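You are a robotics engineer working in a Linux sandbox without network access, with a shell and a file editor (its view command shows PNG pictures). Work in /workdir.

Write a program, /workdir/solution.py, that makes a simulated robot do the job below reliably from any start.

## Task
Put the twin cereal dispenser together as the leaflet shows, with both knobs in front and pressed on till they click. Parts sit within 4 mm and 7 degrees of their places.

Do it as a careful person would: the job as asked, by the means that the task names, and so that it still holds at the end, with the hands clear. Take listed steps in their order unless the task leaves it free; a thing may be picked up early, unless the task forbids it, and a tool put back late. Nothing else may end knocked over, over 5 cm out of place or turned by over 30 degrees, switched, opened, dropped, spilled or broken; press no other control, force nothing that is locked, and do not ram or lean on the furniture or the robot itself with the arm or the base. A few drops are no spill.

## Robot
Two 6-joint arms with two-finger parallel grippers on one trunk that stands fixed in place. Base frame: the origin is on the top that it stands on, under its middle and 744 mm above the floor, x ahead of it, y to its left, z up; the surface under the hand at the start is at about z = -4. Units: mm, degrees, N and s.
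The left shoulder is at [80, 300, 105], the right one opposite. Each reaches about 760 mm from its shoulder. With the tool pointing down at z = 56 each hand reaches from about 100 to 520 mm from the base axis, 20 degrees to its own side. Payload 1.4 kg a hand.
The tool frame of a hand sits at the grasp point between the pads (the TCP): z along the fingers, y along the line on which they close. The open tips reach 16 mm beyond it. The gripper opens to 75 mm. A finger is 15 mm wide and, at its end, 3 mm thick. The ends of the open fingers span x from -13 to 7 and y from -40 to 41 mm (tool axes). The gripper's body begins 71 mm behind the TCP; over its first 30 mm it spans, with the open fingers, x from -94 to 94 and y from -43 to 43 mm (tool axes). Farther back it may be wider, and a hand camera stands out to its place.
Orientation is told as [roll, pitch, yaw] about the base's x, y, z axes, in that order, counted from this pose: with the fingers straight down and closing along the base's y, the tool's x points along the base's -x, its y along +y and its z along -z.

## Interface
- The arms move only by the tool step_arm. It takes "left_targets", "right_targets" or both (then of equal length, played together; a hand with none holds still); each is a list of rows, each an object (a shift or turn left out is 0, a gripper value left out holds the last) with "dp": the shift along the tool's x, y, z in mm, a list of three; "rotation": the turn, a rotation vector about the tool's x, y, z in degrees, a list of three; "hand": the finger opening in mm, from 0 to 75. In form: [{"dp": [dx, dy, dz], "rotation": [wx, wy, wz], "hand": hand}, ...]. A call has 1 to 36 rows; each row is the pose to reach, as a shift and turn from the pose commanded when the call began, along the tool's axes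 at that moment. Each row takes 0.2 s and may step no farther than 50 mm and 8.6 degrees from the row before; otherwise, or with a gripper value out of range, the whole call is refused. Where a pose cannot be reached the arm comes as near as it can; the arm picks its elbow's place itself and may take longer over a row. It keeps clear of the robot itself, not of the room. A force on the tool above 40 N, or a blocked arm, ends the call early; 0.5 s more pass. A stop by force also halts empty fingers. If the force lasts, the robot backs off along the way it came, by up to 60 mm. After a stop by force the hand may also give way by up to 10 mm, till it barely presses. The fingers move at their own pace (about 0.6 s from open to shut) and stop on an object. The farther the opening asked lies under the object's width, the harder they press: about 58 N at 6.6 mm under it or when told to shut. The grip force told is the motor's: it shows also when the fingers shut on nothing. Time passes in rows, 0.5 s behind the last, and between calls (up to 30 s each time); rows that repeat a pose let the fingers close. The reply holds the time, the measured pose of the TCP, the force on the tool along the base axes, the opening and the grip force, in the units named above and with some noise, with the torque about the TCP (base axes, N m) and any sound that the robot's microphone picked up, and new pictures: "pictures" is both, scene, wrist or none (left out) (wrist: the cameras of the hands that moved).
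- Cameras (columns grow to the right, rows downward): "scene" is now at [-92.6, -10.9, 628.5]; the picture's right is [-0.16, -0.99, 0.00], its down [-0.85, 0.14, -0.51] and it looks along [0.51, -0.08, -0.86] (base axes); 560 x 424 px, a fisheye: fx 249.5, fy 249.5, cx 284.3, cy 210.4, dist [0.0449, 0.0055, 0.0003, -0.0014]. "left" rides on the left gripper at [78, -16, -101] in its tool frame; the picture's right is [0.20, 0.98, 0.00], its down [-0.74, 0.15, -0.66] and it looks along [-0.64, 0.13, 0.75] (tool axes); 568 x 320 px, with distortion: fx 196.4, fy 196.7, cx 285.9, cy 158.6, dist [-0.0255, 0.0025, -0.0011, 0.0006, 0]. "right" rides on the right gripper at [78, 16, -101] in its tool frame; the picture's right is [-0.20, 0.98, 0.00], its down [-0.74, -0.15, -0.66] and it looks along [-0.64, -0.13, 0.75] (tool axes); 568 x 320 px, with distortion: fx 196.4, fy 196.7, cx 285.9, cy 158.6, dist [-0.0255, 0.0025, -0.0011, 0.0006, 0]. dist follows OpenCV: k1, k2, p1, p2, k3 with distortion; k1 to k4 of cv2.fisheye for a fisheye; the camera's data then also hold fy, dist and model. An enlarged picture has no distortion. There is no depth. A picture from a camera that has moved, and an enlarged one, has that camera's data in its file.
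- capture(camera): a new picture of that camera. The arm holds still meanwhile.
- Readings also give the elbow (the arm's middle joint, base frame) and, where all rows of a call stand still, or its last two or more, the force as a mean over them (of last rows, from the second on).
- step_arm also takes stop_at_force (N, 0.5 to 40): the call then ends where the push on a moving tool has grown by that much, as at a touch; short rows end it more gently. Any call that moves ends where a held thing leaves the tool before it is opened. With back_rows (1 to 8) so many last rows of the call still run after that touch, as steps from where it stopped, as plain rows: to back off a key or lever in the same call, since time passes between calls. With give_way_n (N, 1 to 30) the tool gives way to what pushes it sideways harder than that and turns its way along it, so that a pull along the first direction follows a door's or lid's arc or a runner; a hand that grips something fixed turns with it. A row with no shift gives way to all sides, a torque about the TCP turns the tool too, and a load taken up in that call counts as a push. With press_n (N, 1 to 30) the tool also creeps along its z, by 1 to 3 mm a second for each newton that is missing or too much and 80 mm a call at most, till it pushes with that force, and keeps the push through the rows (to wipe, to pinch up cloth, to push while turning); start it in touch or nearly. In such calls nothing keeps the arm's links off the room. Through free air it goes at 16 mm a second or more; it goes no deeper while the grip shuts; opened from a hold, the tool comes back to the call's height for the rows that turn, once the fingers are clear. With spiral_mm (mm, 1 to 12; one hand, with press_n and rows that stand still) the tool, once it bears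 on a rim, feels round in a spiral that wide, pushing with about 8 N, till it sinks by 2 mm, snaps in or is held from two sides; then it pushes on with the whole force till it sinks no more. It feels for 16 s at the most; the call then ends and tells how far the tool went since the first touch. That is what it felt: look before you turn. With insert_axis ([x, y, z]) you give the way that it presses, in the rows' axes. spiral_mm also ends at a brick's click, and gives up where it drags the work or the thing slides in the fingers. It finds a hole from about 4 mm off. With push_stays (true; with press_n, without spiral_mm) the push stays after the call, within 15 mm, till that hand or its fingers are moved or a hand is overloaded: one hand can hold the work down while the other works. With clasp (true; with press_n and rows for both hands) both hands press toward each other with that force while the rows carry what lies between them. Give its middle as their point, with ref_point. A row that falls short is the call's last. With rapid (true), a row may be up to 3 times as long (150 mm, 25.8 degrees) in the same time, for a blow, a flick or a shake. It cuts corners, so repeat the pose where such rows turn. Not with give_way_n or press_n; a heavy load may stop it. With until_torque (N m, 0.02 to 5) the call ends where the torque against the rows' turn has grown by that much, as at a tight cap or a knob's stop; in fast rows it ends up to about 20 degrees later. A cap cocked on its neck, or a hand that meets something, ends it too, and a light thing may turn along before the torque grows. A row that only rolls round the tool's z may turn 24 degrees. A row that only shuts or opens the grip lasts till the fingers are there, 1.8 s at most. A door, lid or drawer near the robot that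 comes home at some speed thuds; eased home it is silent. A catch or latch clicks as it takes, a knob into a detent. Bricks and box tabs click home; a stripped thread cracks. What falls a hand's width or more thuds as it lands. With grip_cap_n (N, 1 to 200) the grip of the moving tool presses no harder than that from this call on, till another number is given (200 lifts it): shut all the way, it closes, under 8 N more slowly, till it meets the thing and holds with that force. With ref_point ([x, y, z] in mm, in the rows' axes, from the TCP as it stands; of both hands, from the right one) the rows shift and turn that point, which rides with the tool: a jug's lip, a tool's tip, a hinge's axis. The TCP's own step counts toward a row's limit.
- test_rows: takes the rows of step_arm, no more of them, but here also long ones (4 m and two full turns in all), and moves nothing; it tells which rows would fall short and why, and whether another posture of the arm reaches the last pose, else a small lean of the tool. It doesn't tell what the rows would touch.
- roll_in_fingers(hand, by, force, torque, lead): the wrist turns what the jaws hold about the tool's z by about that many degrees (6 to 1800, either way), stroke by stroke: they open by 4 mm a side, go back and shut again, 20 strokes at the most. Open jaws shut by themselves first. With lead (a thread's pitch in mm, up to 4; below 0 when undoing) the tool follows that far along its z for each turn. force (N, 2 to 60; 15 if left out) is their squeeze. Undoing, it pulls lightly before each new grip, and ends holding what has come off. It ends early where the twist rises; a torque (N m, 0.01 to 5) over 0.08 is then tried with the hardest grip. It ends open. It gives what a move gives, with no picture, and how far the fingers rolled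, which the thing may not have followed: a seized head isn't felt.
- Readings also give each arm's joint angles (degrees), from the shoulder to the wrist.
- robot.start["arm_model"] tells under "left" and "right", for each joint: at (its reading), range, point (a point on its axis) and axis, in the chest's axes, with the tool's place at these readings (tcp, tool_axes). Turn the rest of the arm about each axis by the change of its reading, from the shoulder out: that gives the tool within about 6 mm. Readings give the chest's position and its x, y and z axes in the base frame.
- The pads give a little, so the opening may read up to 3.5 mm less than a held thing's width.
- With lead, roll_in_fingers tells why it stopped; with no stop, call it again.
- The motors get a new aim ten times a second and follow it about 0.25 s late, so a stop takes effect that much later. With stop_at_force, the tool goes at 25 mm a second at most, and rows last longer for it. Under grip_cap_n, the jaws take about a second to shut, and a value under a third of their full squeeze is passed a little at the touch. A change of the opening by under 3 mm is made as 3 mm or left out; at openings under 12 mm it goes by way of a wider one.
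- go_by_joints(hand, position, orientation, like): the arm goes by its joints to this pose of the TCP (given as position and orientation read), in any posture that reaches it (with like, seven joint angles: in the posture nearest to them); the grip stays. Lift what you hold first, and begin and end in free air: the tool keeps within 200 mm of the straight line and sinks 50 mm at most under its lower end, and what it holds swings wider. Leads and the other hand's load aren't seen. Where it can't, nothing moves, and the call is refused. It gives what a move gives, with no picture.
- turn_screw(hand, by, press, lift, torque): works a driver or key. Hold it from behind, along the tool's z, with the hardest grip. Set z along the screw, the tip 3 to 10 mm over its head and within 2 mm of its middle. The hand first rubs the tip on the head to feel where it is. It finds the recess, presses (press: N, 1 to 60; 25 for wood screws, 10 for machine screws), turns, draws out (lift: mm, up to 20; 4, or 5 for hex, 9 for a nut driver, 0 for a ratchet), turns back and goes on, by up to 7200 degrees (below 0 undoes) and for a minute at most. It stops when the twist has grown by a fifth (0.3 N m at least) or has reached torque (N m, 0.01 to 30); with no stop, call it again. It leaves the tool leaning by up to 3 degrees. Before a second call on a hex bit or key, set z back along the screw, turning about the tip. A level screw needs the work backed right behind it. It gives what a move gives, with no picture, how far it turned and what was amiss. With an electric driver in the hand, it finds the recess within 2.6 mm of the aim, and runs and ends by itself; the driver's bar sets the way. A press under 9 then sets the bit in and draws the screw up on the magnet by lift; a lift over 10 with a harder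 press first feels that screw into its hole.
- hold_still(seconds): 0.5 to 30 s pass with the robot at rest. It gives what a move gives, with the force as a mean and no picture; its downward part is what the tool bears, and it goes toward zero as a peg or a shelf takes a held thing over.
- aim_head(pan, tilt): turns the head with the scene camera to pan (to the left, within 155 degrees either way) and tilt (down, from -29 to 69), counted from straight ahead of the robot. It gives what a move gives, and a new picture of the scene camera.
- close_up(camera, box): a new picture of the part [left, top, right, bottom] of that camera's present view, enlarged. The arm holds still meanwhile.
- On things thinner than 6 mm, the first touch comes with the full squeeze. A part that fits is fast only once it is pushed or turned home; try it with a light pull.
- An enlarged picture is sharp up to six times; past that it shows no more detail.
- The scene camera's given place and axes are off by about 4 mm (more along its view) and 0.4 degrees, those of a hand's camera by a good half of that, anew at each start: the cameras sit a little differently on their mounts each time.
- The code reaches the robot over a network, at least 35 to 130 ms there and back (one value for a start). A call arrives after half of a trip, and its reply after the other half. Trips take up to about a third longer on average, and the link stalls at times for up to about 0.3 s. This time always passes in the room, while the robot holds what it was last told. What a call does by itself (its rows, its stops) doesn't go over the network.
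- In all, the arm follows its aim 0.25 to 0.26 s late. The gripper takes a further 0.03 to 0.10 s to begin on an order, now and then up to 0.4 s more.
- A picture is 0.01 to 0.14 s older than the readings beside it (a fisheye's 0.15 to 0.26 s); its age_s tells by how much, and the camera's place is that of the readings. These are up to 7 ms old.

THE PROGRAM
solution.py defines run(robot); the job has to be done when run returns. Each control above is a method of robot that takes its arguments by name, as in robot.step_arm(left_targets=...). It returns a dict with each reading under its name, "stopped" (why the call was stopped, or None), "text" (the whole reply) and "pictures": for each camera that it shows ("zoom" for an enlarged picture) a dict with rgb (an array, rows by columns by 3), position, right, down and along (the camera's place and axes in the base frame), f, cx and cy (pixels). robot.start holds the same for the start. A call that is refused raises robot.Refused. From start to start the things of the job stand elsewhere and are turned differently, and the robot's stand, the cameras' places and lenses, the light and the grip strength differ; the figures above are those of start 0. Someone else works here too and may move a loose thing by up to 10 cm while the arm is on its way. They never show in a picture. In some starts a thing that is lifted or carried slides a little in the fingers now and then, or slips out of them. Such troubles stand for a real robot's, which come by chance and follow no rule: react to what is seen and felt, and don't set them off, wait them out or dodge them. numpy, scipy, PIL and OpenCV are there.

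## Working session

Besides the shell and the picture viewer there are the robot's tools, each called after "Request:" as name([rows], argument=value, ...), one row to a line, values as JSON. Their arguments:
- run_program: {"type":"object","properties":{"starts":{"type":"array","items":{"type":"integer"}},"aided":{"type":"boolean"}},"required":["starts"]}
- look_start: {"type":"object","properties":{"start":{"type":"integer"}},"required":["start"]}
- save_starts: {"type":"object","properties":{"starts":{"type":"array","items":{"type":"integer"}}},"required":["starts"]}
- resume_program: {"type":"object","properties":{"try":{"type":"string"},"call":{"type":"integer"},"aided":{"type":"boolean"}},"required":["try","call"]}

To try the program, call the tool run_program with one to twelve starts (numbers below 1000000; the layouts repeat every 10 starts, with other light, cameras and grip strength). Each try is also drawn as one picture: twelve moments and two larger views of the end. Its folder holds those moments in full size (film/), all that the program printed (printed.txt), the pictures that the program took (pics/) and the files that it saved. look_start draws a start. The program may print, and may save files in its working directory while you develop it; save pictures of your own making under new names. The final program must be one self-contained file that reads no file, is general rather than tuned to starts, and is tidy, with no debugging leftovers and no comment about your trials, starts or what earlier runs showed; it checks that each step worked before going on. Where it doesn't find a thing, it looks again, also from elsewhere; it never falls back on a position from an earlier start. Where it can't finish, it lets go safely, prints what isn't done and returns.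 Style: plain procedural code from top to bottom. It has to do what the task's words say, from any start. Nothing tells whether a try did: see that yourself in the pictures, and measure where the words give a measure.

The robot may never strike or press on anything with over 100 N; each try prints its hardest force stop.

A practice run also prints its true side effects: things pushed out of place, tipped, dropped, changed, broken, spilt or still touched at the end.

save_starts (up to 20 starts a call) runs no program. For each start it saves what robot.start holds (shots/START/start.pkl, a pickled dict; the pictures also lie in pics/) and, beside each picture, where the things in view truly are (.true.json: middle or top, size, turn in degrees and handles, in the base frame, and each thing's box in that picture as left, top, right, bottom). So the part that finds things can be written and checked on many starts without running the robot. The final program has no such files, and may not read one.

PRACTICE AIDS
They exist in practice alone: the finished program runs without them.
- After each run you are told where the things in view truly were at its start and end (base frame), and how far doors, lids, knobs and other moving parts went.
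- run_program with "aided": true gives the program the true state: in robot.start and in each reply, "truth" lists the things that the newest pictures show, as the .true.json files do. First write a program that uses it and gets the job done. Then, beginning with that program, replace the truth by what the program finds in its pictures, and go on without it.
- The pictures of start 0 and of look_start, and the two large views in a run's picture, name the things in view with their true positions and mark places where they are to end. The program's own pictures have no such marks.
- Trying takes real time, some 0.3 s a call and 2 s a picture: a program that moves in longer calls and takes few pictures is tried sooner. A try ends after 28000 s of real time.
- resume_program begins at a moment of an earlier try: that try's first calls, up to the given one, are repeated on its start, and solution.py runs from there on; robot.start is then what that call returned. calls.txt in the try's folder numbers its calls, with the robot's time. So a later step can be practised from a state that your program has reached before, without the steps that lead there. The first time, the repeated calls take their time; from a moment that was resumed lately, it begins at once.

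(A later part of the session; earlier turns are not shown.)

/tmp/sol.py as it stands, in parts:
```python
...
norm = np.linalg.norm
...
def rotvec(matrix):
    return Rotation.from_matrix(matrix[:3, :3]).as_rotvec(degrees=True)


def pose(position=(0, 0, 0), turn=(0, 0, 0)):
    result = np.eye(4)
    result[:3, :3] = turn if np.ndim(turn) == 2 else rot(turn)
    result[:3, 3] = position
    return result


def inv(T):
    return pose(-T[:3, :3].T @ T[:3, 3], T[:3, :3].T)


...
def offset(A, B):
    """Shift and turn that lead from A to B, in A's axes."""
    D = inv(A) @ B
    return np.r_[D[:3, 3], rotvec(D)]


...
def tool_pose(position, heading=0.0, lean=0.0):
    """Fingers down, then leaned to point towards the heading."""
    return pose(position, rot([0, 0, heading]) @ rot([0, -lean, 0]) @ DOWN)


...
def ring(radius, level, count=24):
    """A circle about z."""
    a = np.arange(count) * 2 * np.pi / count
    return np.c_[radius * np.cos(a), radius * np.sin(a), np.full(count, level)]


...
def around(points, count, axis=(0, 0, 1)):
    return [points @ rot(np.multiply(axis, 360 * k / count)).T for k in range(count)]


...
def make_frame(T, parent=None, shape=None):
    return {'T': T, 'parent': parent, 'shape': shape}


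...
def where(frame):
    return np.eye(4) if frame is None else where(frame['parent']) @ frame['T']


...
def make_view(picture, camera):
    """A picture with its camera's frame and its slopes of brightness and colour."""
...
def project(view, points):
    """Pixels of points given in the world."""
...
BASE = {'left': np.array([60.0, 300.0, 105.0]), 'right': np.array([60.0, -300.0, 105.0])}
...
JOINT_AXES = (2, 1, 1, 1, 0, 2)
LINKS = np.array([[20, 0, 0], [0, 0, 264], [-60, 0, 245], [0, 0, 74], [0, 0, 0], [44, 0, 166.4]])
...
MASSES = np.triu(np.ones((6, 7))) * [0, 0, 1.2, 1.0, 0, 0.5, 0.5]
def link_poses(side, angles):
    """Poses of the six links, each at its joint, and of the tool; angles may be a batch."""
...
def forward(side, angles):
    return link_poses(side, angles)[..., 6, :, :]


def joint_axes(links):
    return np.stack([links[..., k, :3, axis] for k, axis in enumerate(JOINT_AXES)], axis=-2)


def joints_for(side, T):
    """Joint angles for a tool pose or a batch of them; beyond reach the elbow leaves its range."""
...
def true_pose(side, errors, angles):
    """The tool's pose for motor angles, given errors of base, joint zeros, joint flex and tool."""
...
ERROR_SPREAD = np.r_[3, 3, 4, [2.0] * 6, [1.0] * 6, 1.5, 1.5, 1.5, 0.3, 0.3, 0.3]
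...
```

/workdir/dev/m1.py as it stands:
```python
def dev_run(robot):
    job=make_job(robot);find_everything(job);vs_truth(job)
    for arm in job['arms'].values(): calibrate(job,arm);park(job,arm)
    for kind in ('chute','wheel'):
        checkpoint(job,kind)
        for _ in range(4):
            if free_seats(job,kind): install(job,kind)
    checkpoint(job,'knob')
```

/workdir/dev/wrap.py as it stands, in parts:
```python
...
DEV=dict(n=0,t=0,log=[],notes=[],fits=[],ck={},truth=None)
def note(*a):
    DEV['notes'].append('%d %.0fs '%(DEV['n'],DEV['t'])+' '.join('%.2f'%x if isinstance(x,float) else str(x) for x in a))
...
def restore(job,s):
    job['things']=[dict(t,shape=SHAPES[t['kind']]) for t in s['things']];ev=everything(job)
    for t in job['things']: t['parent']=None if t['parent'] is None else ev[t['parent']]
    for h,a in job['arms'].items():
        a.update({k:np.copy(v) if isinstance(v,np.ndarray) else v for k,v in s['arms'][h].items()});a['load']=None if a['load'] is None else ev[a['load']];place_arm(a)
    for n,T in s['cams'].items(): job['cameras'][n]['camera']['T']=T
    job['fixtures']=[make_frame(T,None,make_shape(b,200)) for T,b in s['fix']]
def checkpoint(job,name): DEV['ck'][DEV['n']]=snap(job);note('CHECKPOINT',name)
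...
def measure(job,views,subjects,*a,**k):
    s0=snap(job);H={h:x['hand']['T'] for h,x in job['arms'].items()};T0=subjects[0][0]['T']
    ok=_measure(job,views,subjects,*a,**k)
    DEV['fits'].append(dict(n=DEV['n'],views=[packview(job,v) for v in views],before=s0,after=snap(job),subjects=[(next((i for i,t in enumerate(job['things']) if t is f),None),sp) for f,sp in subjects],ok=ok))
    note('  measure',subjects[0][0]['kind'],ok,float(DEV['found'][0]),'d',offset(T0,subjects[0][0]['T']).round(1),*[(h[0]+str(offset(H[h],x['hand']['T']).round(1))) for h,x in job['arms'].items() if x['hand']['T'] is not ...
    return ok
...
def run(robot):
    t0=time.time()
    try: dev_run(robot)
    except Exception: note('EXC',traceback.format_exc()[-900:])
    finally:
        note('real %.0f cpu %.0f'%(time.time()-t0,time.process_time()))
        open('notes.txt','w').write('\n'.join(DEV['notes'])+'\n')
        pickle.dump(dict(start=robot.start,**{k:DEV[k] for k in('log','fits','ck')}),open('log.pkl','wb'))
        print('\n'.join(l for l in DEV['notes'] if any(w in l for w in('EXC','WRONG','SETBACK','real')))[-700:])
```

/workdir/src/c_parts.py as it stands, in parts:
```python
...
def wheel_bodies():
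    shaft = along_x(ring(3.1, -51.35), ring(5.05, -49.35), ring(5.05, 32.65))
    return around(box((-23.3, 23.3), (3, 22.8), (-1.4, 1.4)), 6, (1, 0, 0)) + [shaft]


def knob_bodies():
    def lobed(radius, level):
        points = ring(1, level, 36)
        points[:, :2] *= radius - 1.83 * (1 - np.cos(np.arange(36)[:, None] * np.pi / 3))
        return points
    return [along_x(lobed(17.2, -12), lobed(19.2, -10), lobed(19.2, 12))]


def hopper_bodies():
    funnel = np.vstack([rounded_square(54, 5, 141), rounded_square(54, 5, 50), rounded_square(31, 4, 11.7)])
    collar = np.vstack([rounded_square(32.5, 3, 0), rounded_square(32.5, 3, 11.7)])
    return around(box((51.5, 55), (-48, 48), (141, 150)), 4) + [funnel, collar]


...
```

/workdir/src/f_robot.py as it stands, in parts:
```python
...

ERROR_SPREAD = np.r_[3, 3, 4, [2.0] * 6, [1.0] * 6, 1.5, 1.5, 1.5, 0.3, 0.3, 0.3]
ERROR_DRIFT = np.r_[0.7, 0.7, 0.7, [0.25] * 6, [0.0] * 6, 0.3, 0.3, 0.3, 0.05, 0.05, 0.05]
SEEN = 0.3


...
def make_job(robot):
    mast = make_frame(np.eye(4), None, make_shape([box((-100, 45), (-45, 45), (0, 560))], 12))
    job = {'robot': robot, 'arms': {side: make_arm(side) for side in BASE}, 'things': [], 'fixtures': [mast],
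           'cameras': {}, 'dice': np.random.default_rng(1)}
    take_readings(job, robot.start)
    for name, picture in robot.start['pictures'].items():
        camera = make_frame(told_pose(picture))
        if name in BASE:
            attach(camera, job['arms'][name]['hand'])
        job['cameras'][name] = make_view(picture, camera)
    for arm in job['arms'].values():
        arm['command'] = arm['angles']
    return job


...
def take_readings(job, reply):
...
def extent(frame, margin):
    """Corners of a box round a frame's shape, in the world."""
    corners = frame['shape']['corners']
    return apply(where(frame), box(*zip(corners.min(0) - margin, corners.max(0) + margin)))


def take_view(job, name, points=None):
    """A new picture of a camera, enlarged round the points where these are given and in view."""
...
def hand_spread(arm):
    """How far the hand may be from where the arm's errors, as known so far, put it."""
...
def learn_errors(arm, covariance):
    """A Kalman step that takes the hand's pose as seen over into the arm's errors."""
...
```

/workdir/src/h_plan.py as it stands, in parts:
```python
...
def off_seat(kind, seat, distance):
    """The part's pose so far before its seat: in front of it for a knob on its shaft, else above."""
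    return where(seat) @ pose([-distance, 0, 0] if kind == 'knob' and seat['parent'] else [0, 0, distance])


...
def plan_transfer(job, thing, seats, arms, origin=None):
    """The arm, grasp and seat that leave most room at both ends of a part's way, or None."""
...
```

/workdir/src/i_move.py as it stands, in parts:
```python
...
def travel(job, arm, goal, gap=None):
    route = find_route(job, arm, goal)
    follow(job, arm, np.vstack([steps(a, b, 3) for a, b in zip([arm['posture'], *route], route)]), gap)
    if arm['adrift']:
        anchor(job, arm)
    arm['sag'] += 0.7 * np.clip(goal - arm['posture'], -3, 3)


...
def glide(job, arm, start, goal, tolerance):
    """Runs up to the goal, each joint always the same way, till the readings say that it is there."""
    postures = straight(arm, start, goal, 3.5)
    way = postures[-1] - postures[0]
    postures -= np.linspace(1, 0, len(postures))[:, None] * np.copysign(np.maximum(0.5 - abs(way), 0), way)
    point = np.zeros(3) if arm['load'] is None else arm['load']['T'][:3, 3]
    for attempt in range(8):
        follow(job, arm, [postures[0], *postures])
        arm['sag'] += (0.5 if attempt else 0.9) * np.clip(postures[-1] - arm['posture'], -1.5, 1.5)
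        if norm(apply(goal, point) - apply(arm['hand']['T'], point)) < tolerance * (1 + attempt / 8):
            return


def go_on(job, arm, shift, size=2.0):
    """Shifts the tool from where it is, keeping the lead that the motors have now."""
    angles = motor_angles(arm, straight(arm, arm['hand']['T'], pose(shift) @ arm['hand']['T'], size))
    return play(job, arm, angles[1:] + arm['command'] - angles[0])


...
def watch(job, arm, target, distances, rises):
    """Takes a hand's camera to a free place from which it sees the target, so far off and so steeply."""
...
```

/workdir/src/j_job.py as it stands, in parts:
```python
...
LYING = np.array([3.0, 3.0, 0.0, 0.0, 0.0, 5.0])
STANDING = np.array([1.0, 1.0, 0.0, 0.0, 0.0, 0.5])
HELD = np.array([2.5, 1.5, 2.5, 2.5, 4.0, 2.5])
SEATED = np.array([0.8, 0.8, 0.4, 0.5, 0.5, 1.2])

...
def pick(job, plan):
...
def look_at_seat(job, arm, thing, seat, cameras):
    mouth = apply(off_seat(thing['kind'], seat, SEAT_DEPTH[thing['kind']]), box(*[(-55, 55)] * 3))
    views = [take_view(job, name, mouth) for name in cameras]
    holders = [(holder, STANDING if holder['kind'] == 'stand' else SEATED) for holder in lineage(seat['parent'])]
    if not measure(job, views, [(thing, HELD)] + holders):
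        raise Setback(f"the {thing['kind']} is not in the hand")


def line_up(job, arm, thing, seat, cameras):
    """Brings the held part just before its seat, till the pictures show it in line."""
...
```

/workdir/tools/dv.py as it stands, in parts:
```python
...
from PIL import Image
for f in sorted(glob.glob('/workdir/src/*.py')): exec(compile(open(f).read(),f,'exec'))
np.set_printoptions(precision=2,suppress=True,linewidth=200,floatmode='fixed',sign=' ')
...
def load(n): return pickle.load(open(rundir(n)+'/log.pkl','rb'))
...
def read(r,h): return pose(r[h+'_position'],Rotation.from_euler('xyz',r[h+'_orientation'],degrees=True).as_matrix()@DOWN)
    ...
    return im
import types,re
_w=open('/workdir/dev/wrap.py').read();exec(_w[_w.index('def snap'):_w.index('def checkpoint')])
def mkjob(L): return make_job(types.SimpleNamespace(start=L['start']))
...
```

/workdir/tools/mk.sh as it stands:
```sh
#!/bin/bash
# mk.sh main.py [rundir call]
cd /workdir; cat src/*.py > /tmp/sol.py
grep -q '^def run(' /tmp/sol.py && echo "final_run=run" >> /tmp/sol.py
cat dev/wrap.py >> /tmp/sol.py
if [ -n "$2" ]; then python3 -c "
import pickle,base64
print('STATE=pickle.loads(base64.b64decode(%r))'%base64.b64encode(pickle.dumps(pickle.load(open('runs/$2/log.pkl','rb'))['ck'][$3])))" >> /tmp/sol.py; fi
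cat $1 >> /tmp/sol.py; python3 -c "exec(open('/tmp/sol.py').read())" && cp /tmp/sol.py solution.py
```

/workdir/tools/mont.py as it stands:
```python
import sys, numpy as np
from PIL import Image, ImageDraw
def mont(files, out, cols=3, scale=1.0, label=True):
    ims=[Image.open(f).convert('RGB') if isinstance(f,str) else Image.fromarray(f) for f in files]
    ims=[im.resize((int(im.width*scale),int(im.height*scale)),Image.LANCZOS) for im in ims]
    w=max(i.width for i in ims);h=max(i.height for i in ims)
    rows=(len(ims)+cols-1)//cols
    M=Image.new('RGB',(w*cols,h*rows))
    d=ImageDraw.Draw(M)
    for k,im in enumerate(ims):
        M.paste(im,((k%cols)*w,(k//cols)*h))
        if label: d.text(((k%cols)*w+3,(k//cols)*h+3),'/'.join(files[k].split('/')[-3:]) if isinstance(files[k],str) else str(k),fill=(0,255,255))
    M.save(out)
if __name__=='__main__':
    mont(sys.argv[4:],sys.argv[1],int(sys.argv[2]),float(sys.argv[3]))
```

View /workdir/v/a.png

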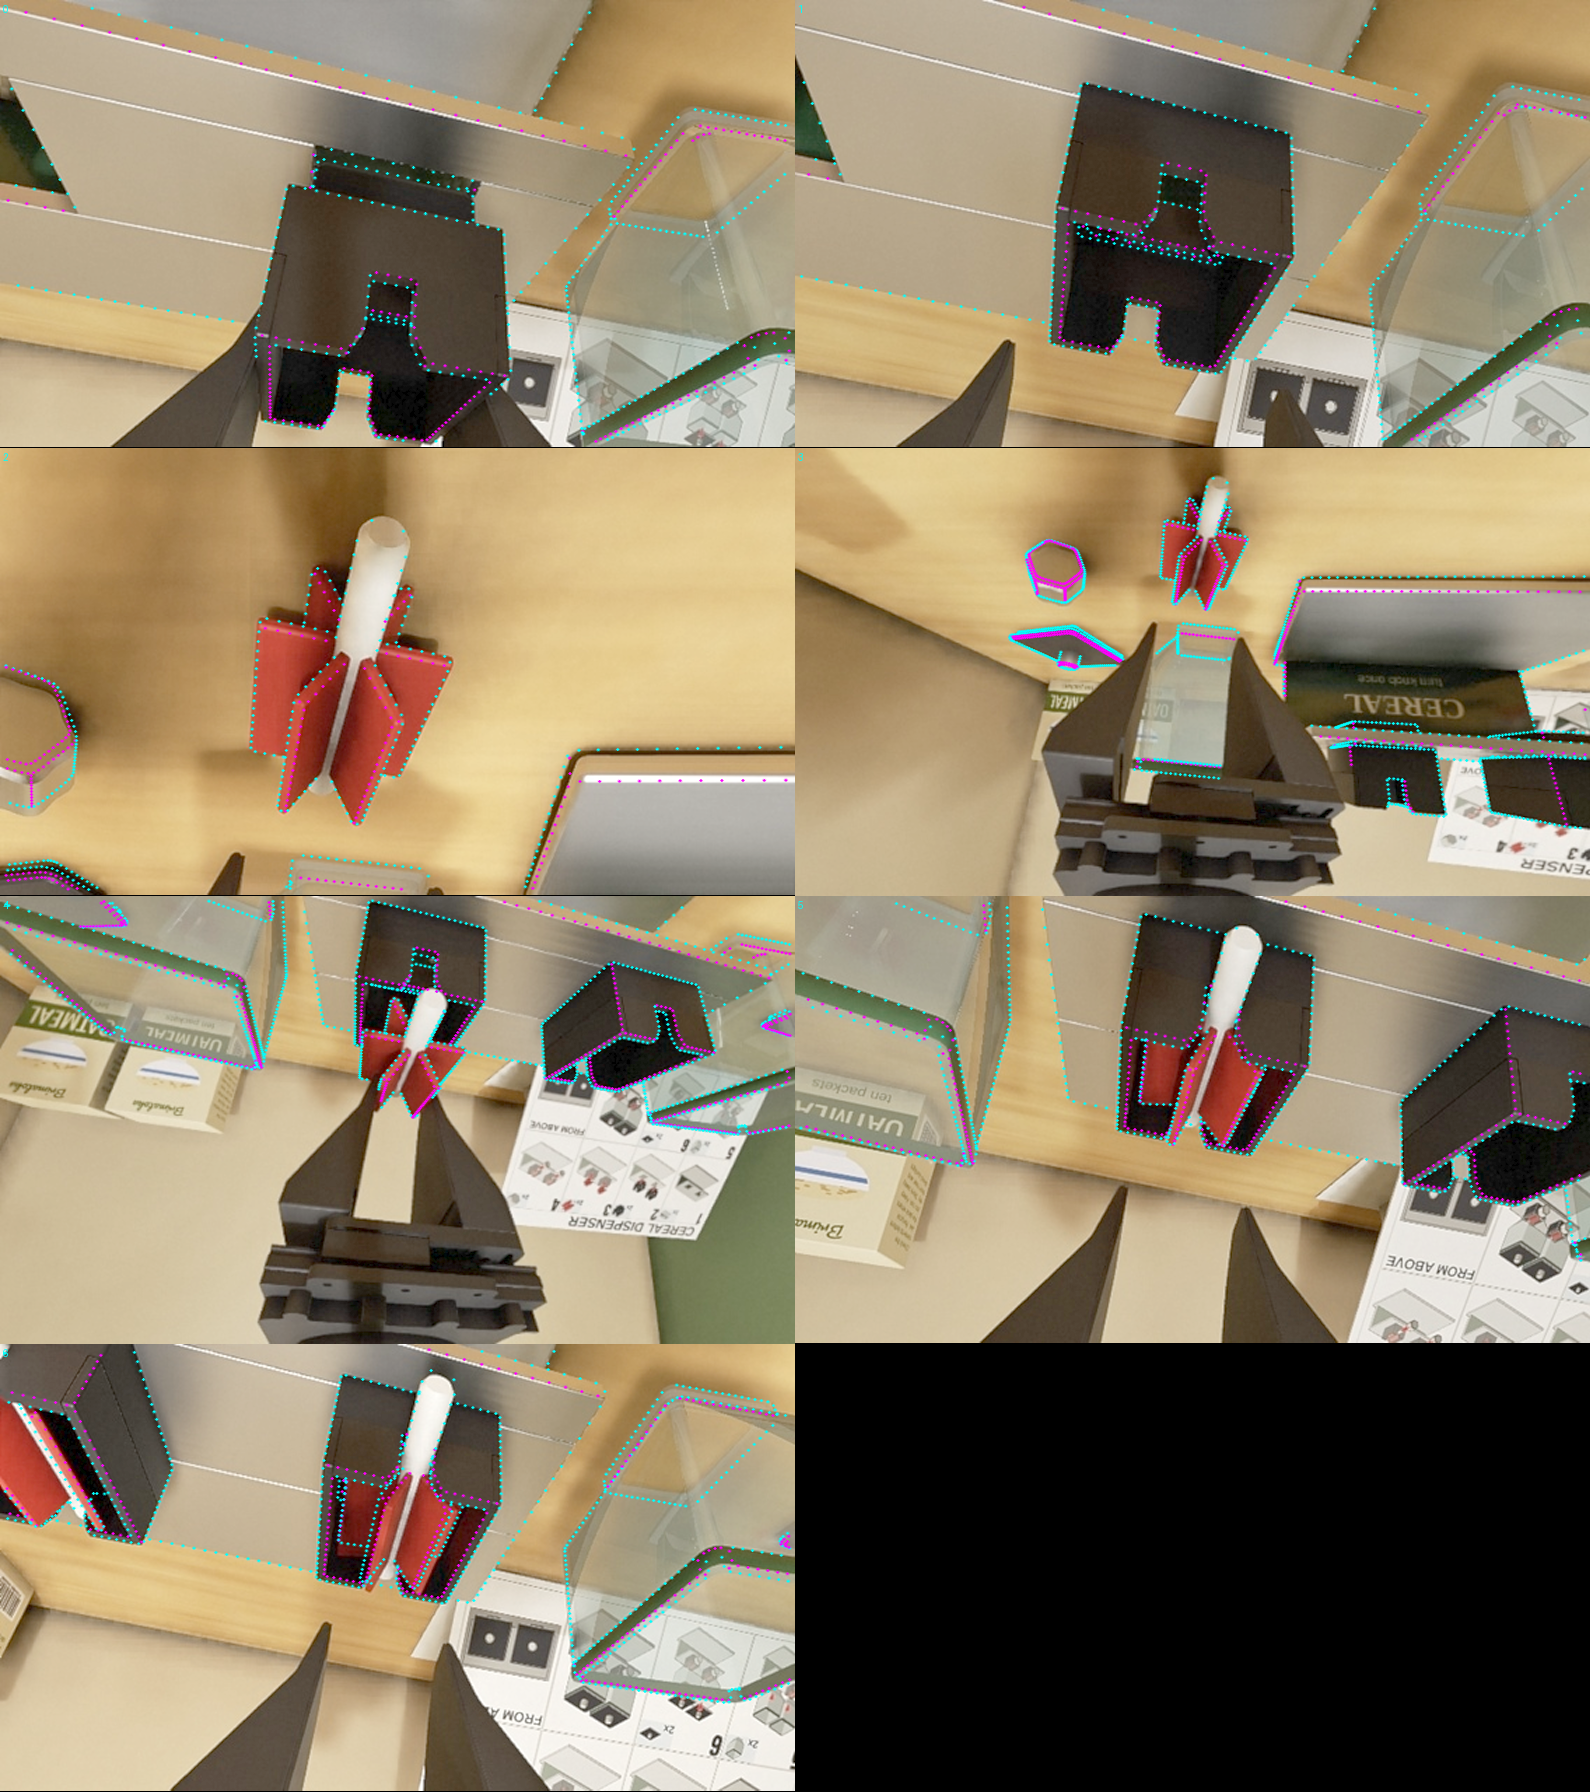

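```bash
cd /workdir && cat > dev/armfit.py <<'EOF'
exec(open('/workdir/tools/dv.py').read())
from scipy.optimize import least_squares
def data(run,h):
    L=load(run);job=mkjob(L);D=[];last=None
    for f in L['fits']:
        if f['ok'] and any(v['cam']==h for v in f['views']) and f['n']!=last:
            last=f['n'];restore(job,f['after']);a=job['arms'][h]
            if not D: S0=job['things'][0]['T']
            D.append((a['angles'],a['command']-a['angles']-a['sag'],a['hand']['T']))
    return [np.array(c) for c in zip(*D)]
def go(run,h):
    Q,W,T=data(run,h);links=link_poses(h,Q);o=links[...,:3,3]
    M=np.cross(MASSES@o-MASSES.sum(1)[:,None]*o[:,:6],joint_axes(links))[...,2]/[1,1000,600,150,80,30]
    F=dict(m=M,s=np.tanh(M*10),w=np.tanh(W*10),q=(Q-Q.mean(0))/50,sin=np.sin(np.radians(2*Q)),cos=np.cos(np.radians(2*Q)))
    for use in (['m'],['m','s'],['m','w'],['m','s','w'],['m','s','w','q'],['m','s','w','sin','cos']):
        def res(x):
            P=pose(x[:3])@forward(h,Q+x[3:9]+sum(F[u]*x[15+6*i:21+6*i] for i,u in enumerate(use)))@pose(x[9:12],x[12:15])
            E=np.linalg.inv(P)@T
            return np.r_[np.c_[E[:,:3,3],Rotation.from_matrix(E[:,:3,:3]).as_rotvec(degrees=True)*4].ravel(),x/np.r_[[4]*3,[2]*6,[1.5]*3,[.3]*3,[1]*(len(x)-15)]]
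        r=least_squares(res,np.zeros(15+6*len(use)));print(len(Q),use,r.fun[:len(Q)*6].reshape(-1,6).std(0)/[1,1,1,4,4,4])
        if len(use)==3: print(r.x[:3],r.x[3:].reshape(-1,6))
if __name__=='__main__': go(eval(sys.argv[1]),sys.argv[2])
EOF
python3 dev/armfit.py 8 left; python3 -c "
exec(open('tools/dv.py').read())
D=pickle.load(open('dev/views.pkl','rb'))
ims=[]
for k,pt,r in (('wheel',[-42,0,0],20),('knob',[0,0,0],28)):
  W=[d for d in D[k] if d[2]];W.sort(key=lambda d:norm(d[1][:3,3])/d[0]['f'] if k=='wheel' else -d[1][0,3]/norm(d[1][:3,3]))
  for pic,cam,h,hand in W[:10]:
    v=make_view(pic,make_frame(cam));c=project(v,np.array(pt,float));s=r*v['f']/norm(cam[:3,3]-pt)
    ims.append(cv2.resize(cv2.getRectSubPix(pic['rgb'],(int(2*s),int(2*s)),tuple(c)),(300,300),interpolation=cv2.INTER_CUBIC)[::-1,::-1].copy())
mont(ims,'v/a.png',5)
"
```

```text
43 ['m'] [ 1.15  1.36  1.32  0.24  0.16  0.40]
43 ['m', 's'] [ 1.13  1.35  1.30  0.23  0.16  0.40]
43 ['m', 'w'] [ 1.11  1.19  1.36  0.24  0.16  0.41]
43 ['m', 's', 'w'] [ 1.09  1.17  1.35  0.23  0.16  0.41]
[19.95 -2.30 -3.06] [[ 0.67 -0.08 -0.92  5.87  0.66  2.69]
 [-0.06 -2.46 -1.59  0.15  0.18  0.14]
 [ 0.00  0.59  0.56  1.58  0.77  0.12]
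 [ 0.00 -0.10 -0.23 -1.40  0.05 -0.23]
 [-0.09  0.02 -0.01 -0.03 -0.01 -0.04]]
43 ['m', 's', 'w', 'q'] [ 1.13  1.01  0.97  0.19  0.15  0.37]
43 ['m', 's', 'w', 'sin', 'cos'] [ 1.05  0.82  0.77  0.16  0.17  0.36]
```

View /workdir/v/a.png

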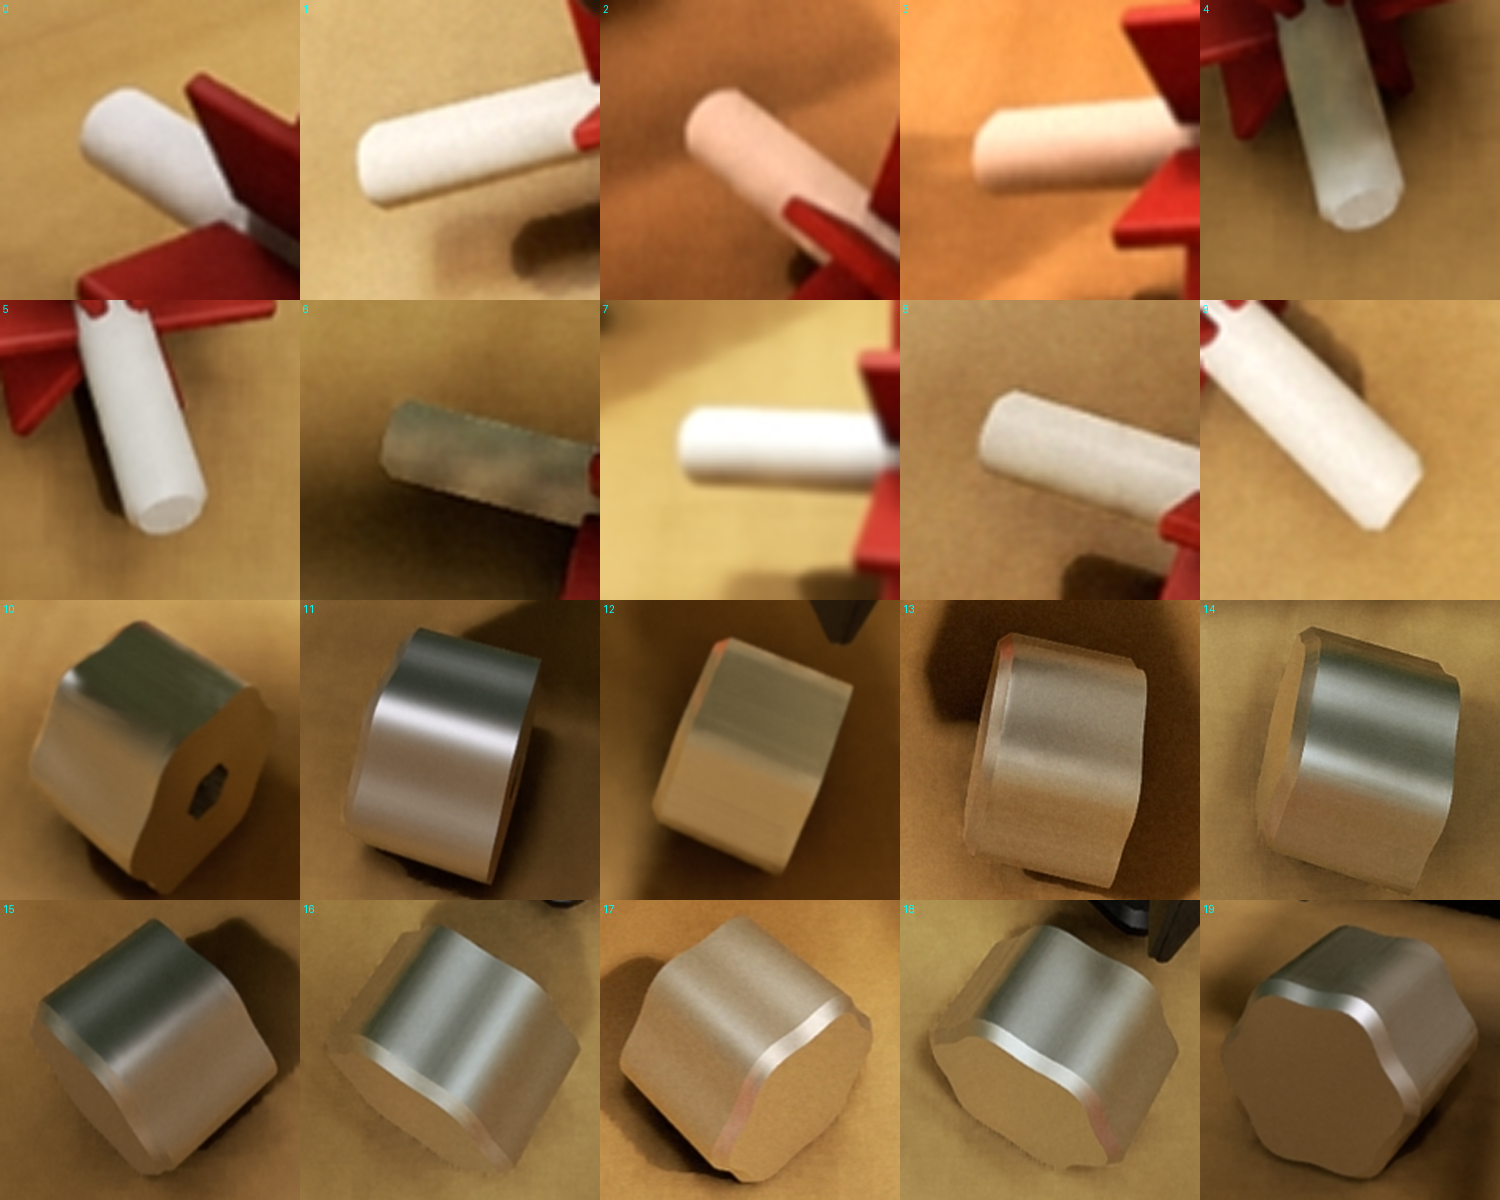

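```bash
cd /workdir && cat > dev/armfit2.py <<'EOF'
exec(open('/workdir/dev/armfit.py').read().split("if __name__")[0])
def chain(h,Q,E):
    T=pose(BASE[h])
    for k,ax in enumerate(JOINT_AXES):
        R=np.tile(np.eye(4),(len(Q),1,1));R[:,:3,:3]=Rotation.from_rotvec(Q[:,k:k+1]*np.eye(3)[ax],degrees=True).as_matrix()
        T=T@pose(E[k,:3],E[k,3:])@R@pose(LINKS[k])
    return T@pose(E[6,:3],E[6,3:])
def go(run,h):
    Q,W,T=data(run,h);links=link_poses(h,Q);o=links[...,:3,3]
    M=np.cross(MASSES@o-MASSES.sum(1)[:,None]*o[:,:6],joint_axes(links))[...,2]/[1,1000,600,150,80,30]
    F=dict(o=Q*0+2,m=M,s=np.tanh(M*10)*.3,w=np.tanh(W*10)*.3,q=(Q-Q.mean(0))/50,sin=np.sin(np.radians(2*Q)),cos=np.cos(np.radians(2*Q)))
    for use,ls in ((['o','m','w'],(0,0)),(['o','m','w'],(2,0)),(['o','m','w'],(0,.7)),(['o','m','w','q'],(0,0)),(['o','m','w','q'],(1,.5))):
        S=np.tile([ls[0]]*3+[ls[1]]*3,(7,1)).astype(float);S[0,:3]=3;S[6]=[1.5]*3+[.3]*3
        def res(x):
            P=chain(h,Q+sum(F[u]*x[42+6*i:48+6*i] for i,u in enumerate(use)),x[:42].reshape(7,6)*S)
            E=np.linalg.inv(P)@T
            return np.r_[np.c_[E[:,:3,3],Rotation.from_matrix(E[:,:3,:3]).as_rotvec(degrees=True)*4].ravel(),x]
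        r=least_squares(res,np.zeros(42+6*len(use)));print(len(Q),use,ls,r.fun[:len(Q)*6].reshape(-1,6).std(0)/[1,1,1,4,4,4],'prior %.0f cost %.0f'%(r.x@r.x,2*r.cost))
    print(r.x[:42].reshape(7,6)*S,'\n',r.x[42:].reshape(-1,6))
    return Q,W,r
Q,W,r=go(eval(sys.argv[1]),sys.argv[2])
np.set_printoptions(precision=1);print(np.c_[Q,W,r.fun[:len(Q)*6].reshape(-1,6)/[1,1,1,4,4,4]][:26])
EOF
python3 dev/armfit2.py 8 left
```

```text
43 ['o', 'm', 'w'] (0, 0) [ 1.12  1.19  1.36  0.24  0.16  0.41] prior 61 cost 429
43 ['o', 'm', 'w'] (2, 0) [ 0.96  1.14  0.90  0.19  0.16  0.40] prior 69 cost 355
43 ['o', 'm', 'w'] (0, 0.7) [ 0.96  1.04  0.85  0.17  0.14  0.37] prior 68 cost 315
43 ['o', 'm', 'w', 'q'] (0, 0) [ 1.14  1.01  0.99  0.20  0.16  0.40] prior 67 cost 364
43 ['o', 'm', 'w', 'q'] (1, 0.5) [ 0.96  1.07  0.76  0.14  0.14  0.36] prior 69 cost 296
[[19.59 -1.48 -3.23  0.11 -0.59  0.06]
 [ 1.00  0.25 -0.38 -0.29  0.01  0.04]
 [ 0.04  0.25  0.01 -0.55 -0.04 -0.51]
 [-0.59  0.25  1.11 -0.24  0.29  0.03]
 [-0.50  0.24  0.26  0.03  0.46  0.36]
 [-0.50 -0.18 -0.41  0.03 -0.44  0.15]
 [ 0.41 -2.40 -0.90 -0.04 -0.10  0.13]] 
 [[ 0.48  0.05 -0.35  2.35  0.26  1.20]
 [ 0.00  0.29  0.19  1.32  0.09  0.62]
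 [-0.29 -0.20 -0.00  0.09 -0.00 -0.19]
 [ 0.09  0.10  0.21 -0.15 -0.90  0.24]]
[[-33.3 -13.7  98.6  76.8   1.4   5.6  -0.1   0.5   0.7   0.5   0.6   0.4   0.4   2.3  -0.1  -0.1   0.3   0.1]
 [-28.3 -35.0 123.0  55.6   7.8  10.7   0.4  -0.6   0.8  -0.6   0.6   0.4  -1.5   2.3   0.7   0.3  -0.2   0.3]
 [ 12.4 -32.4 133.1  63.0  20.8  55.0   0.2   0.6   0.6   0.6   0.4   0.3  -1.6   0.9   0.5   0.0  -0.0   0.1]
 [ 13.2 -32.2 139.2  56.3  21.4  56.1  -0.3   0.8   0.8  -0.6  -0.4  -0.3  -0.8   0.4  -0.2   0.0  -0.0  -0.0]
 [ 11.1 -31.5 144.6  49.5  20.6  54.2  -0.2   0.8   0.8  -0.6  -0.4  -0.3  -0.7   0.4  -0.2  -0.2  -0.0  -0.1]
 [ 11.2 -32.4 134.4  60.5  20.7  54.6  -0.1   0.8  -0.4   0.5  -0.0   0.1  -1.0   1.0   0.9  -0.1   0.0  -0.1]
 [-30.2   5.0  86.3  61.2  -8.9 -21.3  -0.3   0.8  -0.7   0.5  -0.4  -0.4   1.3   0.7   0.2   0.1  -0.1  -0.0]
 [-30.3   2.5  92.6  55.4 -10.4 -22.1   0.3  -0.8   0.8  -0.6   0.4   0.4   1.2   0.6  -0.1   0.1  -0.1   0.0]
 [-29.7   4.1  92.1  55.9  -9.6 -21.7  -0.3  -0.8   0.8  -0.6  -0.4  -0.4   1.2   1.2   0.1   0.1  -0.1  -0.1]
 [-29.7   3.8  92.7  55.3  -9.2 -21.5   0.2  -0.7   0.7  -0.5   0.2   0.2   0.7   1.1   0.4   0.1  -0.0  -0.0]
 [-29.6   3.7  92.7  55.3  -9.6 -21.6   0.3  -0.8   0.8  -0.6   0.4   0.3   0.7   1.3   0.4   0.1  -0.0  -0.0]
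 [-30.1   2.8  86.8  61.2  -9.8 -22.0  -0.3   0.3   0.0   0.7  -0.3  -0.3  -0.1   0.8   0.4  -0.0  -0.1  -0.3]
 [-69.3   2.0 107.5  64.2  23.7  79.7  -0.2   0.5   0.9   0.5   0.6   0.5   0.2  -0.6   0.2   0.1   0.2  -0.1]
 [-71.2   2.1 113.6  55.0  24.3  77.0  -0.3   0.8   0.8  -0.5  -0.3  -0.3   0.1  -1.1  -0.1   0.1   0.0  -0.1]
 [-71.9   3.7 117.4  49.6  24.5  76.2  -0.3   0.8   0.8  -0.6  -0.4  -0.4   0.2  -1.4  -0.7  -0.0  -0.1  -0.1]
 [-71.8   1.3 108.7  60.2  24.1  75.9   0.1  -0.5  -0.3   0.4   0.4  -0.2   0.2  -0.7  -0.1  -0.0  -0.2  -0.0]
 [-48.0  21.7  65.4  69.4 -16.4 -39.3   0.3   0.8   0.7   0.4   0.4  -0.4  -0.3  -0.2  -0.1   0.1   0.0  -0.3]
 [-47.5  23.2  64.9  68.8 -15.9 -39.4  -0.4  -1.0   0.9  -0.6   0.4  -0.3   0.4   0.6  -0.6  -0.0   0.2  -0.2]
 [-48.0  21.7  68.4  66.4 -16.3 -39.1  -0.3  -0.8   0.8  -0.6   0.4  -0.3  -0.8   0.0  -0.3   0.1   0.1  -0.6]
 [-47.8  22.4  67.5  67.0 -16.1 -39.1   0.3  -0.9   0.9  -0.7   0.4   0.3  -0.8  -0.5  -0.4   0.1   0.1  -0.4]
 [-47.5  22.3  67.7  67.0 -16.1 -39.3  -0.3  -0.9   0.9  -0.7   0.4  -0.2  -0.7  -2.2  -0.5   0.2   0.0  -0.4]
 [-48.0  22.4  67.5  67.0 -16.2 -39.3   0.3  -0.9   0.9  -0.7   0.4   0.4  -1.1  -0.8   0.0   0.0   0.1  -0.5]
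 [-47.6  22.6  65.5  68.7 -16.0 -39.0   0.3  -0.8   0.8  -0.6   0.4   0.3  -1.2  -0.8   0.1  -0.1   0.1  -0.5]
 [-47.7  22.0  68.1  66.6 -16.2 -38.9   0.3  -0.8   0.8  -0.6   0.4   0.3  -1.2  -0.8   0.2  -0.1   0.1  -0.5]
 [-48.4  21.0  61.9  72.3 -16.3 -39.6  -0.3   1.1  -0.9   1.2  -0.3  -0.4  -2.1  -0.8   0.0  -0.1   0.1  -0.7]
 [-76.1  20.3  89.9  43.1 -24.7 -47.3  -0.6   0.7   0.7  -0.5   0.1  -0.4  -1.3   0.7  -0.4  -0.1   0.3   0.0]]
```

```bash
cd /workdir && cat > dev/armfit3.py <<'EOF'
exec(open('/workdir/dev/armfit.py').read().split("if __name__")[0])
D=pickle.load(open('dev/views.pkl','rb'))['stand'];sets=[]
for s in (0,26,7):
    L=load((6,s));t=L[0][2]['truth'][0];S=pose(t['centre'][:2]+[t['centre'][2]-56.5],[0,0,t['yaw']+90])
    for h in BASE:
        ob=[(joints_for(h,read(r,h)),S@d[3]) for n,k,r,c in L if n=='step_arm' and h in r['pictures'] for d in D if d[2]==h and 'dist' in d[0] and np.allclose(d[0]['position'],r['pictures'][h]['position'])]
        sets.append((h,*map(np.array,zip(*ob))))
Q,W,T=data(8,'left');sets.append(('left',Q,pose([-3,2,-4])@T))
for h,Q,T in sets:
    for sb in (2,15):
        SG=np.r_[[sb]*3,ERROR_SPREAD[3:15],3,3,3,.3,.3,.3]
        def res(x):
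            E=np.linalg.inv(true_pose(h,x*SG,Q))@T
            return np.r_[np.c_[E[:,:3,3],Rotation.from_matrix(E[:,:3,:3]).as_rotvec(degrees=True)*4].ravel(),x]
        r=least_squares(res,np.zeros(21));x=r.x*SG;print(h[0],'%.0f'%(2*r.cost),end=' ')
    q=joints_for(h,tool_pose([350,BASE[h][1]*.7,80]))
    print(x[:3],x[3:9],x[10:15],(true_pose(h,x,q)-forward(h,q))[:3,3])
EOF
python3 dev/armfit3.py
```

```text
l 118 l 97 [10.59 -5.56 -2.20] [ 0.99 -0.49  0.24  3.66  0.40  3.25] [ 0.90  0.88  0.46  0.91  0.06] [-6.53  8.82  2.92]
r 215 r 210 [ 5.59  4.43 -1.51] [ 0.36  0.89  0.36  2.60  1.92 -0.46] [-0.92 -0.49  0.35 -0.49 -0.05] [-5.99 -1.35  3.35]
l 179 l 167 [ -2.53   2.32 -11.93] [-0.98 -0.43 -2.45  0.15 -0.69  1.39] [ 0.24  0.72 -0.54  0.21  0.17] [ 5.18 -4.38 -0.44]
r 215 r 190 [ -4.78 -11.78  -6.06] [ 0.29 -0.06 -0.02 -1.22  0.40  4.34] [ 0.30  0.37  1.57  1.05 -0.09] [11.16 -5.69 -6.22]
l 168 l 158 [-8.04 -4.12  3.89] [-0.60 -0.95  0.36 -2.36 -0.70 -0.05] [ 0.94  0.60  0.19  1.24  0.09] [-5.87 -3.25  1.07]
r 92 r 84 [-7.46 -2.84 -5.16] [ 0.29 -0.55 -1.35 -1.61 -0.64 -0.17] [ 1.11  0.02  1.77 -0.80  0.04] [ 8.48  4.29 -2.10]
l 475 l 394 [ 17.19  -0.05 -10.19] [ 0.66 -0.19 -1.17  4.64  0.63  2.69] [ 0.59  0.53  1.11  0.64 -0.38] [ 4.27  4.66 -0.44]
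```

```bash
cd /workdir && cat > dev/kp.py <<'EOF'
exec(open('/workdir/tools/dv.py').read())
L=load(eval(sys.argv[1]));h=sys.argv[2];X=[];Y=[]
for (n,c,k,r,a),nxt in zip(L['log'],L['log'][1:]):
    if c=='step_arm' and h+'_targets' in k and not a[h].get('adrift'):
        q=a[h]['angles'];links=link_poses(h,q);ax=joint_axes(links)
        tau=np.cross(ax,(links[6,:3,3]-links[:6,:3,3])/1000)@r[h+'_wrist_force']+ax@r[h+'_wrist_torque']
        X.append(nxt[4][h]['command']-q);Y.append(-tau)
X=np.radians(X)[2:];Y=np.array(Y)[2:]
for j in range(6):
    p=np.polyfit(X[:,j],Y[:,j],1);print(j+1,p,'res %.3f'%np.std(Y[:,j]-np.polyval(p,X[:,j])),'sd %.3f'%Y[:,j].std())
print(r['text'][:900])
EOF
python3 dev/kp.py 8 left
python3 - <<'EOF'
import re
def sub(f,a,b):
    s=open('/workdir/src/'+f).read();assert a in s,(f,a);open('/workdir/src/'+f,'w').write(s.replace(a,b))
sub('f_robot.py',"np.r_[3, 3, 4, [2.0] * 6,","np.r_[15, 15, 15, 1.2, 1.2, 1.8, 3, 2, 3,")
sub('f_robot.py',"""        arm['command'] = arm['angles']
""","""        spread = hand_spread(arm)
        learn_errors(arm, np.linalg.inv(np.linalg.inv(spread @ spread.T) + np.diag([1, 1, 1, 0, 0, 0]) / TIP_ERROR ** 2))
        arm['command'] = arm['angles']
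""")
sub('f_robot.py',"SEEN = 0.3\n","TIP_ERROR = 7.0\nSEEN = 0.3\n")
sub('i_move.py',"""    postures -= np.linspace(1, 0, len(postures))[:, None] * np.copysign(np.maximum(0.5 - abs(way), 0), way)
""","""    run_up = np.copysign(np.maximum(abs(way), 0.5), way + 0.05)
    postures -= np.linspace(1, 0, len(postures))[:, None] * (run_up - way)
""")
s=open('/workdir/src/c_parts.py').read()
a=s.index('def knob_bodies');b=s.index('def hopper_bodies')
s=s[:a]+'''def knob_bodies():
    angles = np.radians([-30, -10, 0, 10, 30])
    lobe = [[x, r * np.cos(a), r * np.sin(a)] for x, radius in ((-12, 17.2), (-10, 19.2), (12, 19.2))
            for a, r in zip(angles, radius - 1.85 * (1 - np.cos(6 * angles)))]
    return around(np.array(lobe + [[-12, -4, 0], [12, -4, 0]]), 6, (1, 0, 0))


'''+s[b:]
s=s.replace("ring(3.1, -51.35), ring(5.05, -49.35)","ring(3.6, -51.3), ring(5.05, -49.8)")
open('/workdir/src/c_parts.py','w').write(s)
sub('j_job.py',"""SEATED = np.array([0.8, 0.8, 0.4, 0.5, 0.5, 1.2])""","""SEATED = {'stand': [1, 1, 0, 0, 0, 0.5], 'chute': [0.8, 0.8, 0.4, 0.5, 0.5, 1.2], 'wheel': [1.2, 0.5, 0.4, 10, 0.7, 0.7],
          'knob': [2, 0.4, 0.4, 10, 1, 1], 'hopper': [1, 1, 1, 1, 1, 1.5], 'lid': [1.5, 1.5, 1.5, 1.5, 1.5, 1.5]}""")
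sub('j_job.py',"STANDING if holder['kind'] == 'stand' else SEATED","SEATED[holder['kind']]")
sub('j_job.py',"STANDING = np.array([1.0, 1.0, 0.0, 0.0, 0.0, 0.5])\n","")
EOF
cat > dev/m2.py <<'EOF'
def resume(robot):
    st=robot.start;robot_=types.SimpleNamespace(start=dict(st,pictures={n:dict(p,rgb=np.zeros(p['size']+(3,),np.uint8)) for n,p in CAMS.items()}))
    job=make_job(robot_);job['robot']=robot;restore(job,STATE);take_readings(job,st);return job
def dev_run(robot):
    job=resume(robot)
    for a in job['arms'].values(): a['doubt']+=np.diag(ERROR_SPREAD**2)*.1
    arm=job['arms']['left']
    wheel=max((t for t in job['things'] if t['kind']=='wheel'),key=lambda t:where(t)[1,3])
    for _ in range(2): measure(job,[take_view(job,'left',extent(wheel,30))],[(wheel,SEATED['wheel'])])
    seat=make_frame(pose([-47,0,0],[-rotvec(wheel['T'])[0],0,0]),wheel)
    thing=max((t for t in job['things'] if t['kind']=='knob'),key=lambda t:where(t)[1,3])
    plan=plan_transfer(job,thing,[seat],[arm]);pick(job,plan)
    travel(job, arm, joints_for(arm['side'], off_seat('knob', seat, 16.5 + 22) @ inv(thing['T'])))
    note('watch',watch(job,job['arms']['right'],where(seat)[:3,3],(200,330),(10,45)))
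    cams=['left','right','scene']
    look_at_seat(job, arm, thing, seat, cams)
    line_up(job, arm, thing, seat, cams)
    checkpoint(job,'lined')
    for k in range(6):
        go_on(job,arm,where(seat)[:3,0]*5)
        note('push',offset(where(seat),where(thing)),arm['force'])
        if k%2: look_at_seat(job, arm, thing, seat, cams);note('seen',offset(where(seat),where(thing)));checkpoint(job,'pushed')
EOF
python3 - <<'EOF'
import pickle
st=pickle.load(open('/workdir/runs/008_start0/log.pkl','rb'))['start']
s=open('/workdir/dev/m2.py').read();i=s.index('def dev_run')
open('/workdir/dev/wrap.py','a').write('import types\n'+s[:i]);open('/workdir/dev/m2.py','w').write(s[i:])
s=open('/workdir/dev/wrap.py').read()
s=s.replace("pickle.dump(dict(start=robot.start,","pickle.dump(dict(start=DEV.get('start',robot.start),").replace("    job=make_job(robot_);","    DEV['start']=robot_.start;job=make_job(robot_);")
open('/workdir/dev/wrap.py','w').write(s)
s=open('/workdir/tools/mk.sh').read()
s=s.replace("""print('STATE=pickle.loads(base64.b64decode(%r))'%base64.b64encode(pickle.dumps(pickle.load(open('runs/$2/log.pkl','rb'))['ck'][$3])))""","""L=pickle.load(open('runs/$2/log.pkl','rb'))
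print('STATE,CAMS=pickle.loads(base64.b64decode(%r))'%base64.b64encode(pickle.dumps((L['ck'][$3],{n:dict(p,rgb=None,size=p['rgb'].shape[:2]) for n,p in L['start']['pictures'].items()}))))""")
open('/workdir/tools/mk.sh','w').write(s)
EOF
tools/mk.sh dev/m2.py 008_start0 172; tail -3 runs/008_start0/calls.txt
```

```text
1 [ 3.80  0.01] res 0.201 sd 0.202
2 [ 6.99  0.15] res 0.479 sd 0.487
3 [ 36.73   0.07] res 0.391 sd 0.537
4 [-20.16  -0.02] res 0.244 sd 0.311
5 [ 0.38 -0.00] res 0.092 sd 0.092
6 [ 1.98  0.02] res 0.043 sd 0.044
time: 363.3
left_position: [376.7, 129.9, 218.3]
left_orientation: [-3.3, -31.2, -5.0]
left_wrist_force: [-0.8, 0.6, -1.4]
left_wrist_torque: [0.01, -0.03, -0.01]
left_finger_gap: 37.6
left_grip_force: 0.0
left_joint angles: [30.1, 3.2, 0.0, 82.4, 64.4, 99.6, 21.6]
left_elbow: [90.1, 283.1, 368.8]
right_position: [269.9, -290.8, 454.6]
right_orientation: [30.7, -85.9, -28.6]
right_wrist_force: [-0.3, -0.1, 0.5]
right_wrist_torque: [-0.02, -0.01, 0.02]
right_finger_gap: 74.9
right_grip_force: 0.1
right_joint angles: [1.8, -42.8, 0.0, 88.3, 48.0, 89.6, 2.1]
right_elbow: [-99.0, -304.9, 299.0]
left joints allow a turn about the tool's z of: [150.0, -100.0]
chest position: [0.1, 0.1, 105.1]
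chest axes: [[1.0, 0.0, 0.0], [0.0, 1.0, 0.0], [0.0, 0.0, 1.0]]
head pan, tilt: [9.9, 54.9]
170 360.5 s step_arm
171 363.3 s step_arm
172 363.4 s close_up
```

Request:
resume_program(try="008_start0", call=172, aided=true)

```text
start 0: the program ran to its end; ended at 453 s after 61 calls; force stops 0; side effects: cd knob0 is still touched; picture: runs/009_start0/film.png
truly, at the start (base frame, mm): dispenser stand middle [381.0, 75.0, 53.0], turned -99.0 degrees; dispenser chute middle [241.0, 307.0, 27.0], turned -138.0 degrees; paddle wheel middle [259.0, 401.0, 17.0], turned -76.0 degrees; cereal hopper middle [442.0, 312.0, 71.0], turned -94.0 degrees; hopper lid middle [459.0, 490.0, 13.0], turned -101.0 degrees; dispenser chute middle [140.0, 16.0, 27.0], turned -61.0 degrees; paddle wheel middle [222.0, -106.0, 17.0], turned -116.0 degrees; cereal hopper middle [389.0, -148.0, 71.0], turned -110.0 degrees; hopper lid middle [394.0, -343.0, 13.0], turned -85.0 degrees; dispenser knob middle [306.0, 492.0, 13.0], turned -114.0 degrees; dispenser knob middle [233.0, -220.0, 13.0], turned -130.0 degrees; oatmeal box middle [639.0, -340.0, 81.0], turned -102.0 degrees; oatmeal box middle [609.0, -487.0, 81.0], turned -102.0 degrees; cereal dispenser leaflet middle [694.0, 391.0, 129.0], turned -100.0 degrees
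truly, at the end (base frame, mm): dispenser stand middle [381.0, 75.0, 53.0], turned -99.0 degrees; dispenser chute middle [384.0, 139.0, 122.0], turned -99.0 degrees; paddle wheel middle [378.0, 141.0, 136.0], turned -99.0 degrees; cereal hopper middle [442.0, 312.0, 71.0], turned -94.0 degrees; hopper lid middle [459.0, 490.0, 13.0], turned -101.0 degrees; dispenser chute middle [364.0, 12.0, 122.0], turned 81.0 degrees; paddle wheel middle [357.0, 14.0, 136.0], turned -99.0 degrees; cereal hopper middle [389.0, -148.0, 71.0], turned -110.0 degrees; hopper lid middle [394.0, -343.0, 13.0], turned -85.0 degrees; dispenser knob middle [337.0, 147.0, 136.0], turned -100.0 degrees; dispenser knob middle [233.0, -220.0, 13.0], turned -130.0 degrees; cereal dispenser leaflet middle [694.0, 391.0, 129.0], turned -100.0 degrees
61 453s real 132 cpu 15
```

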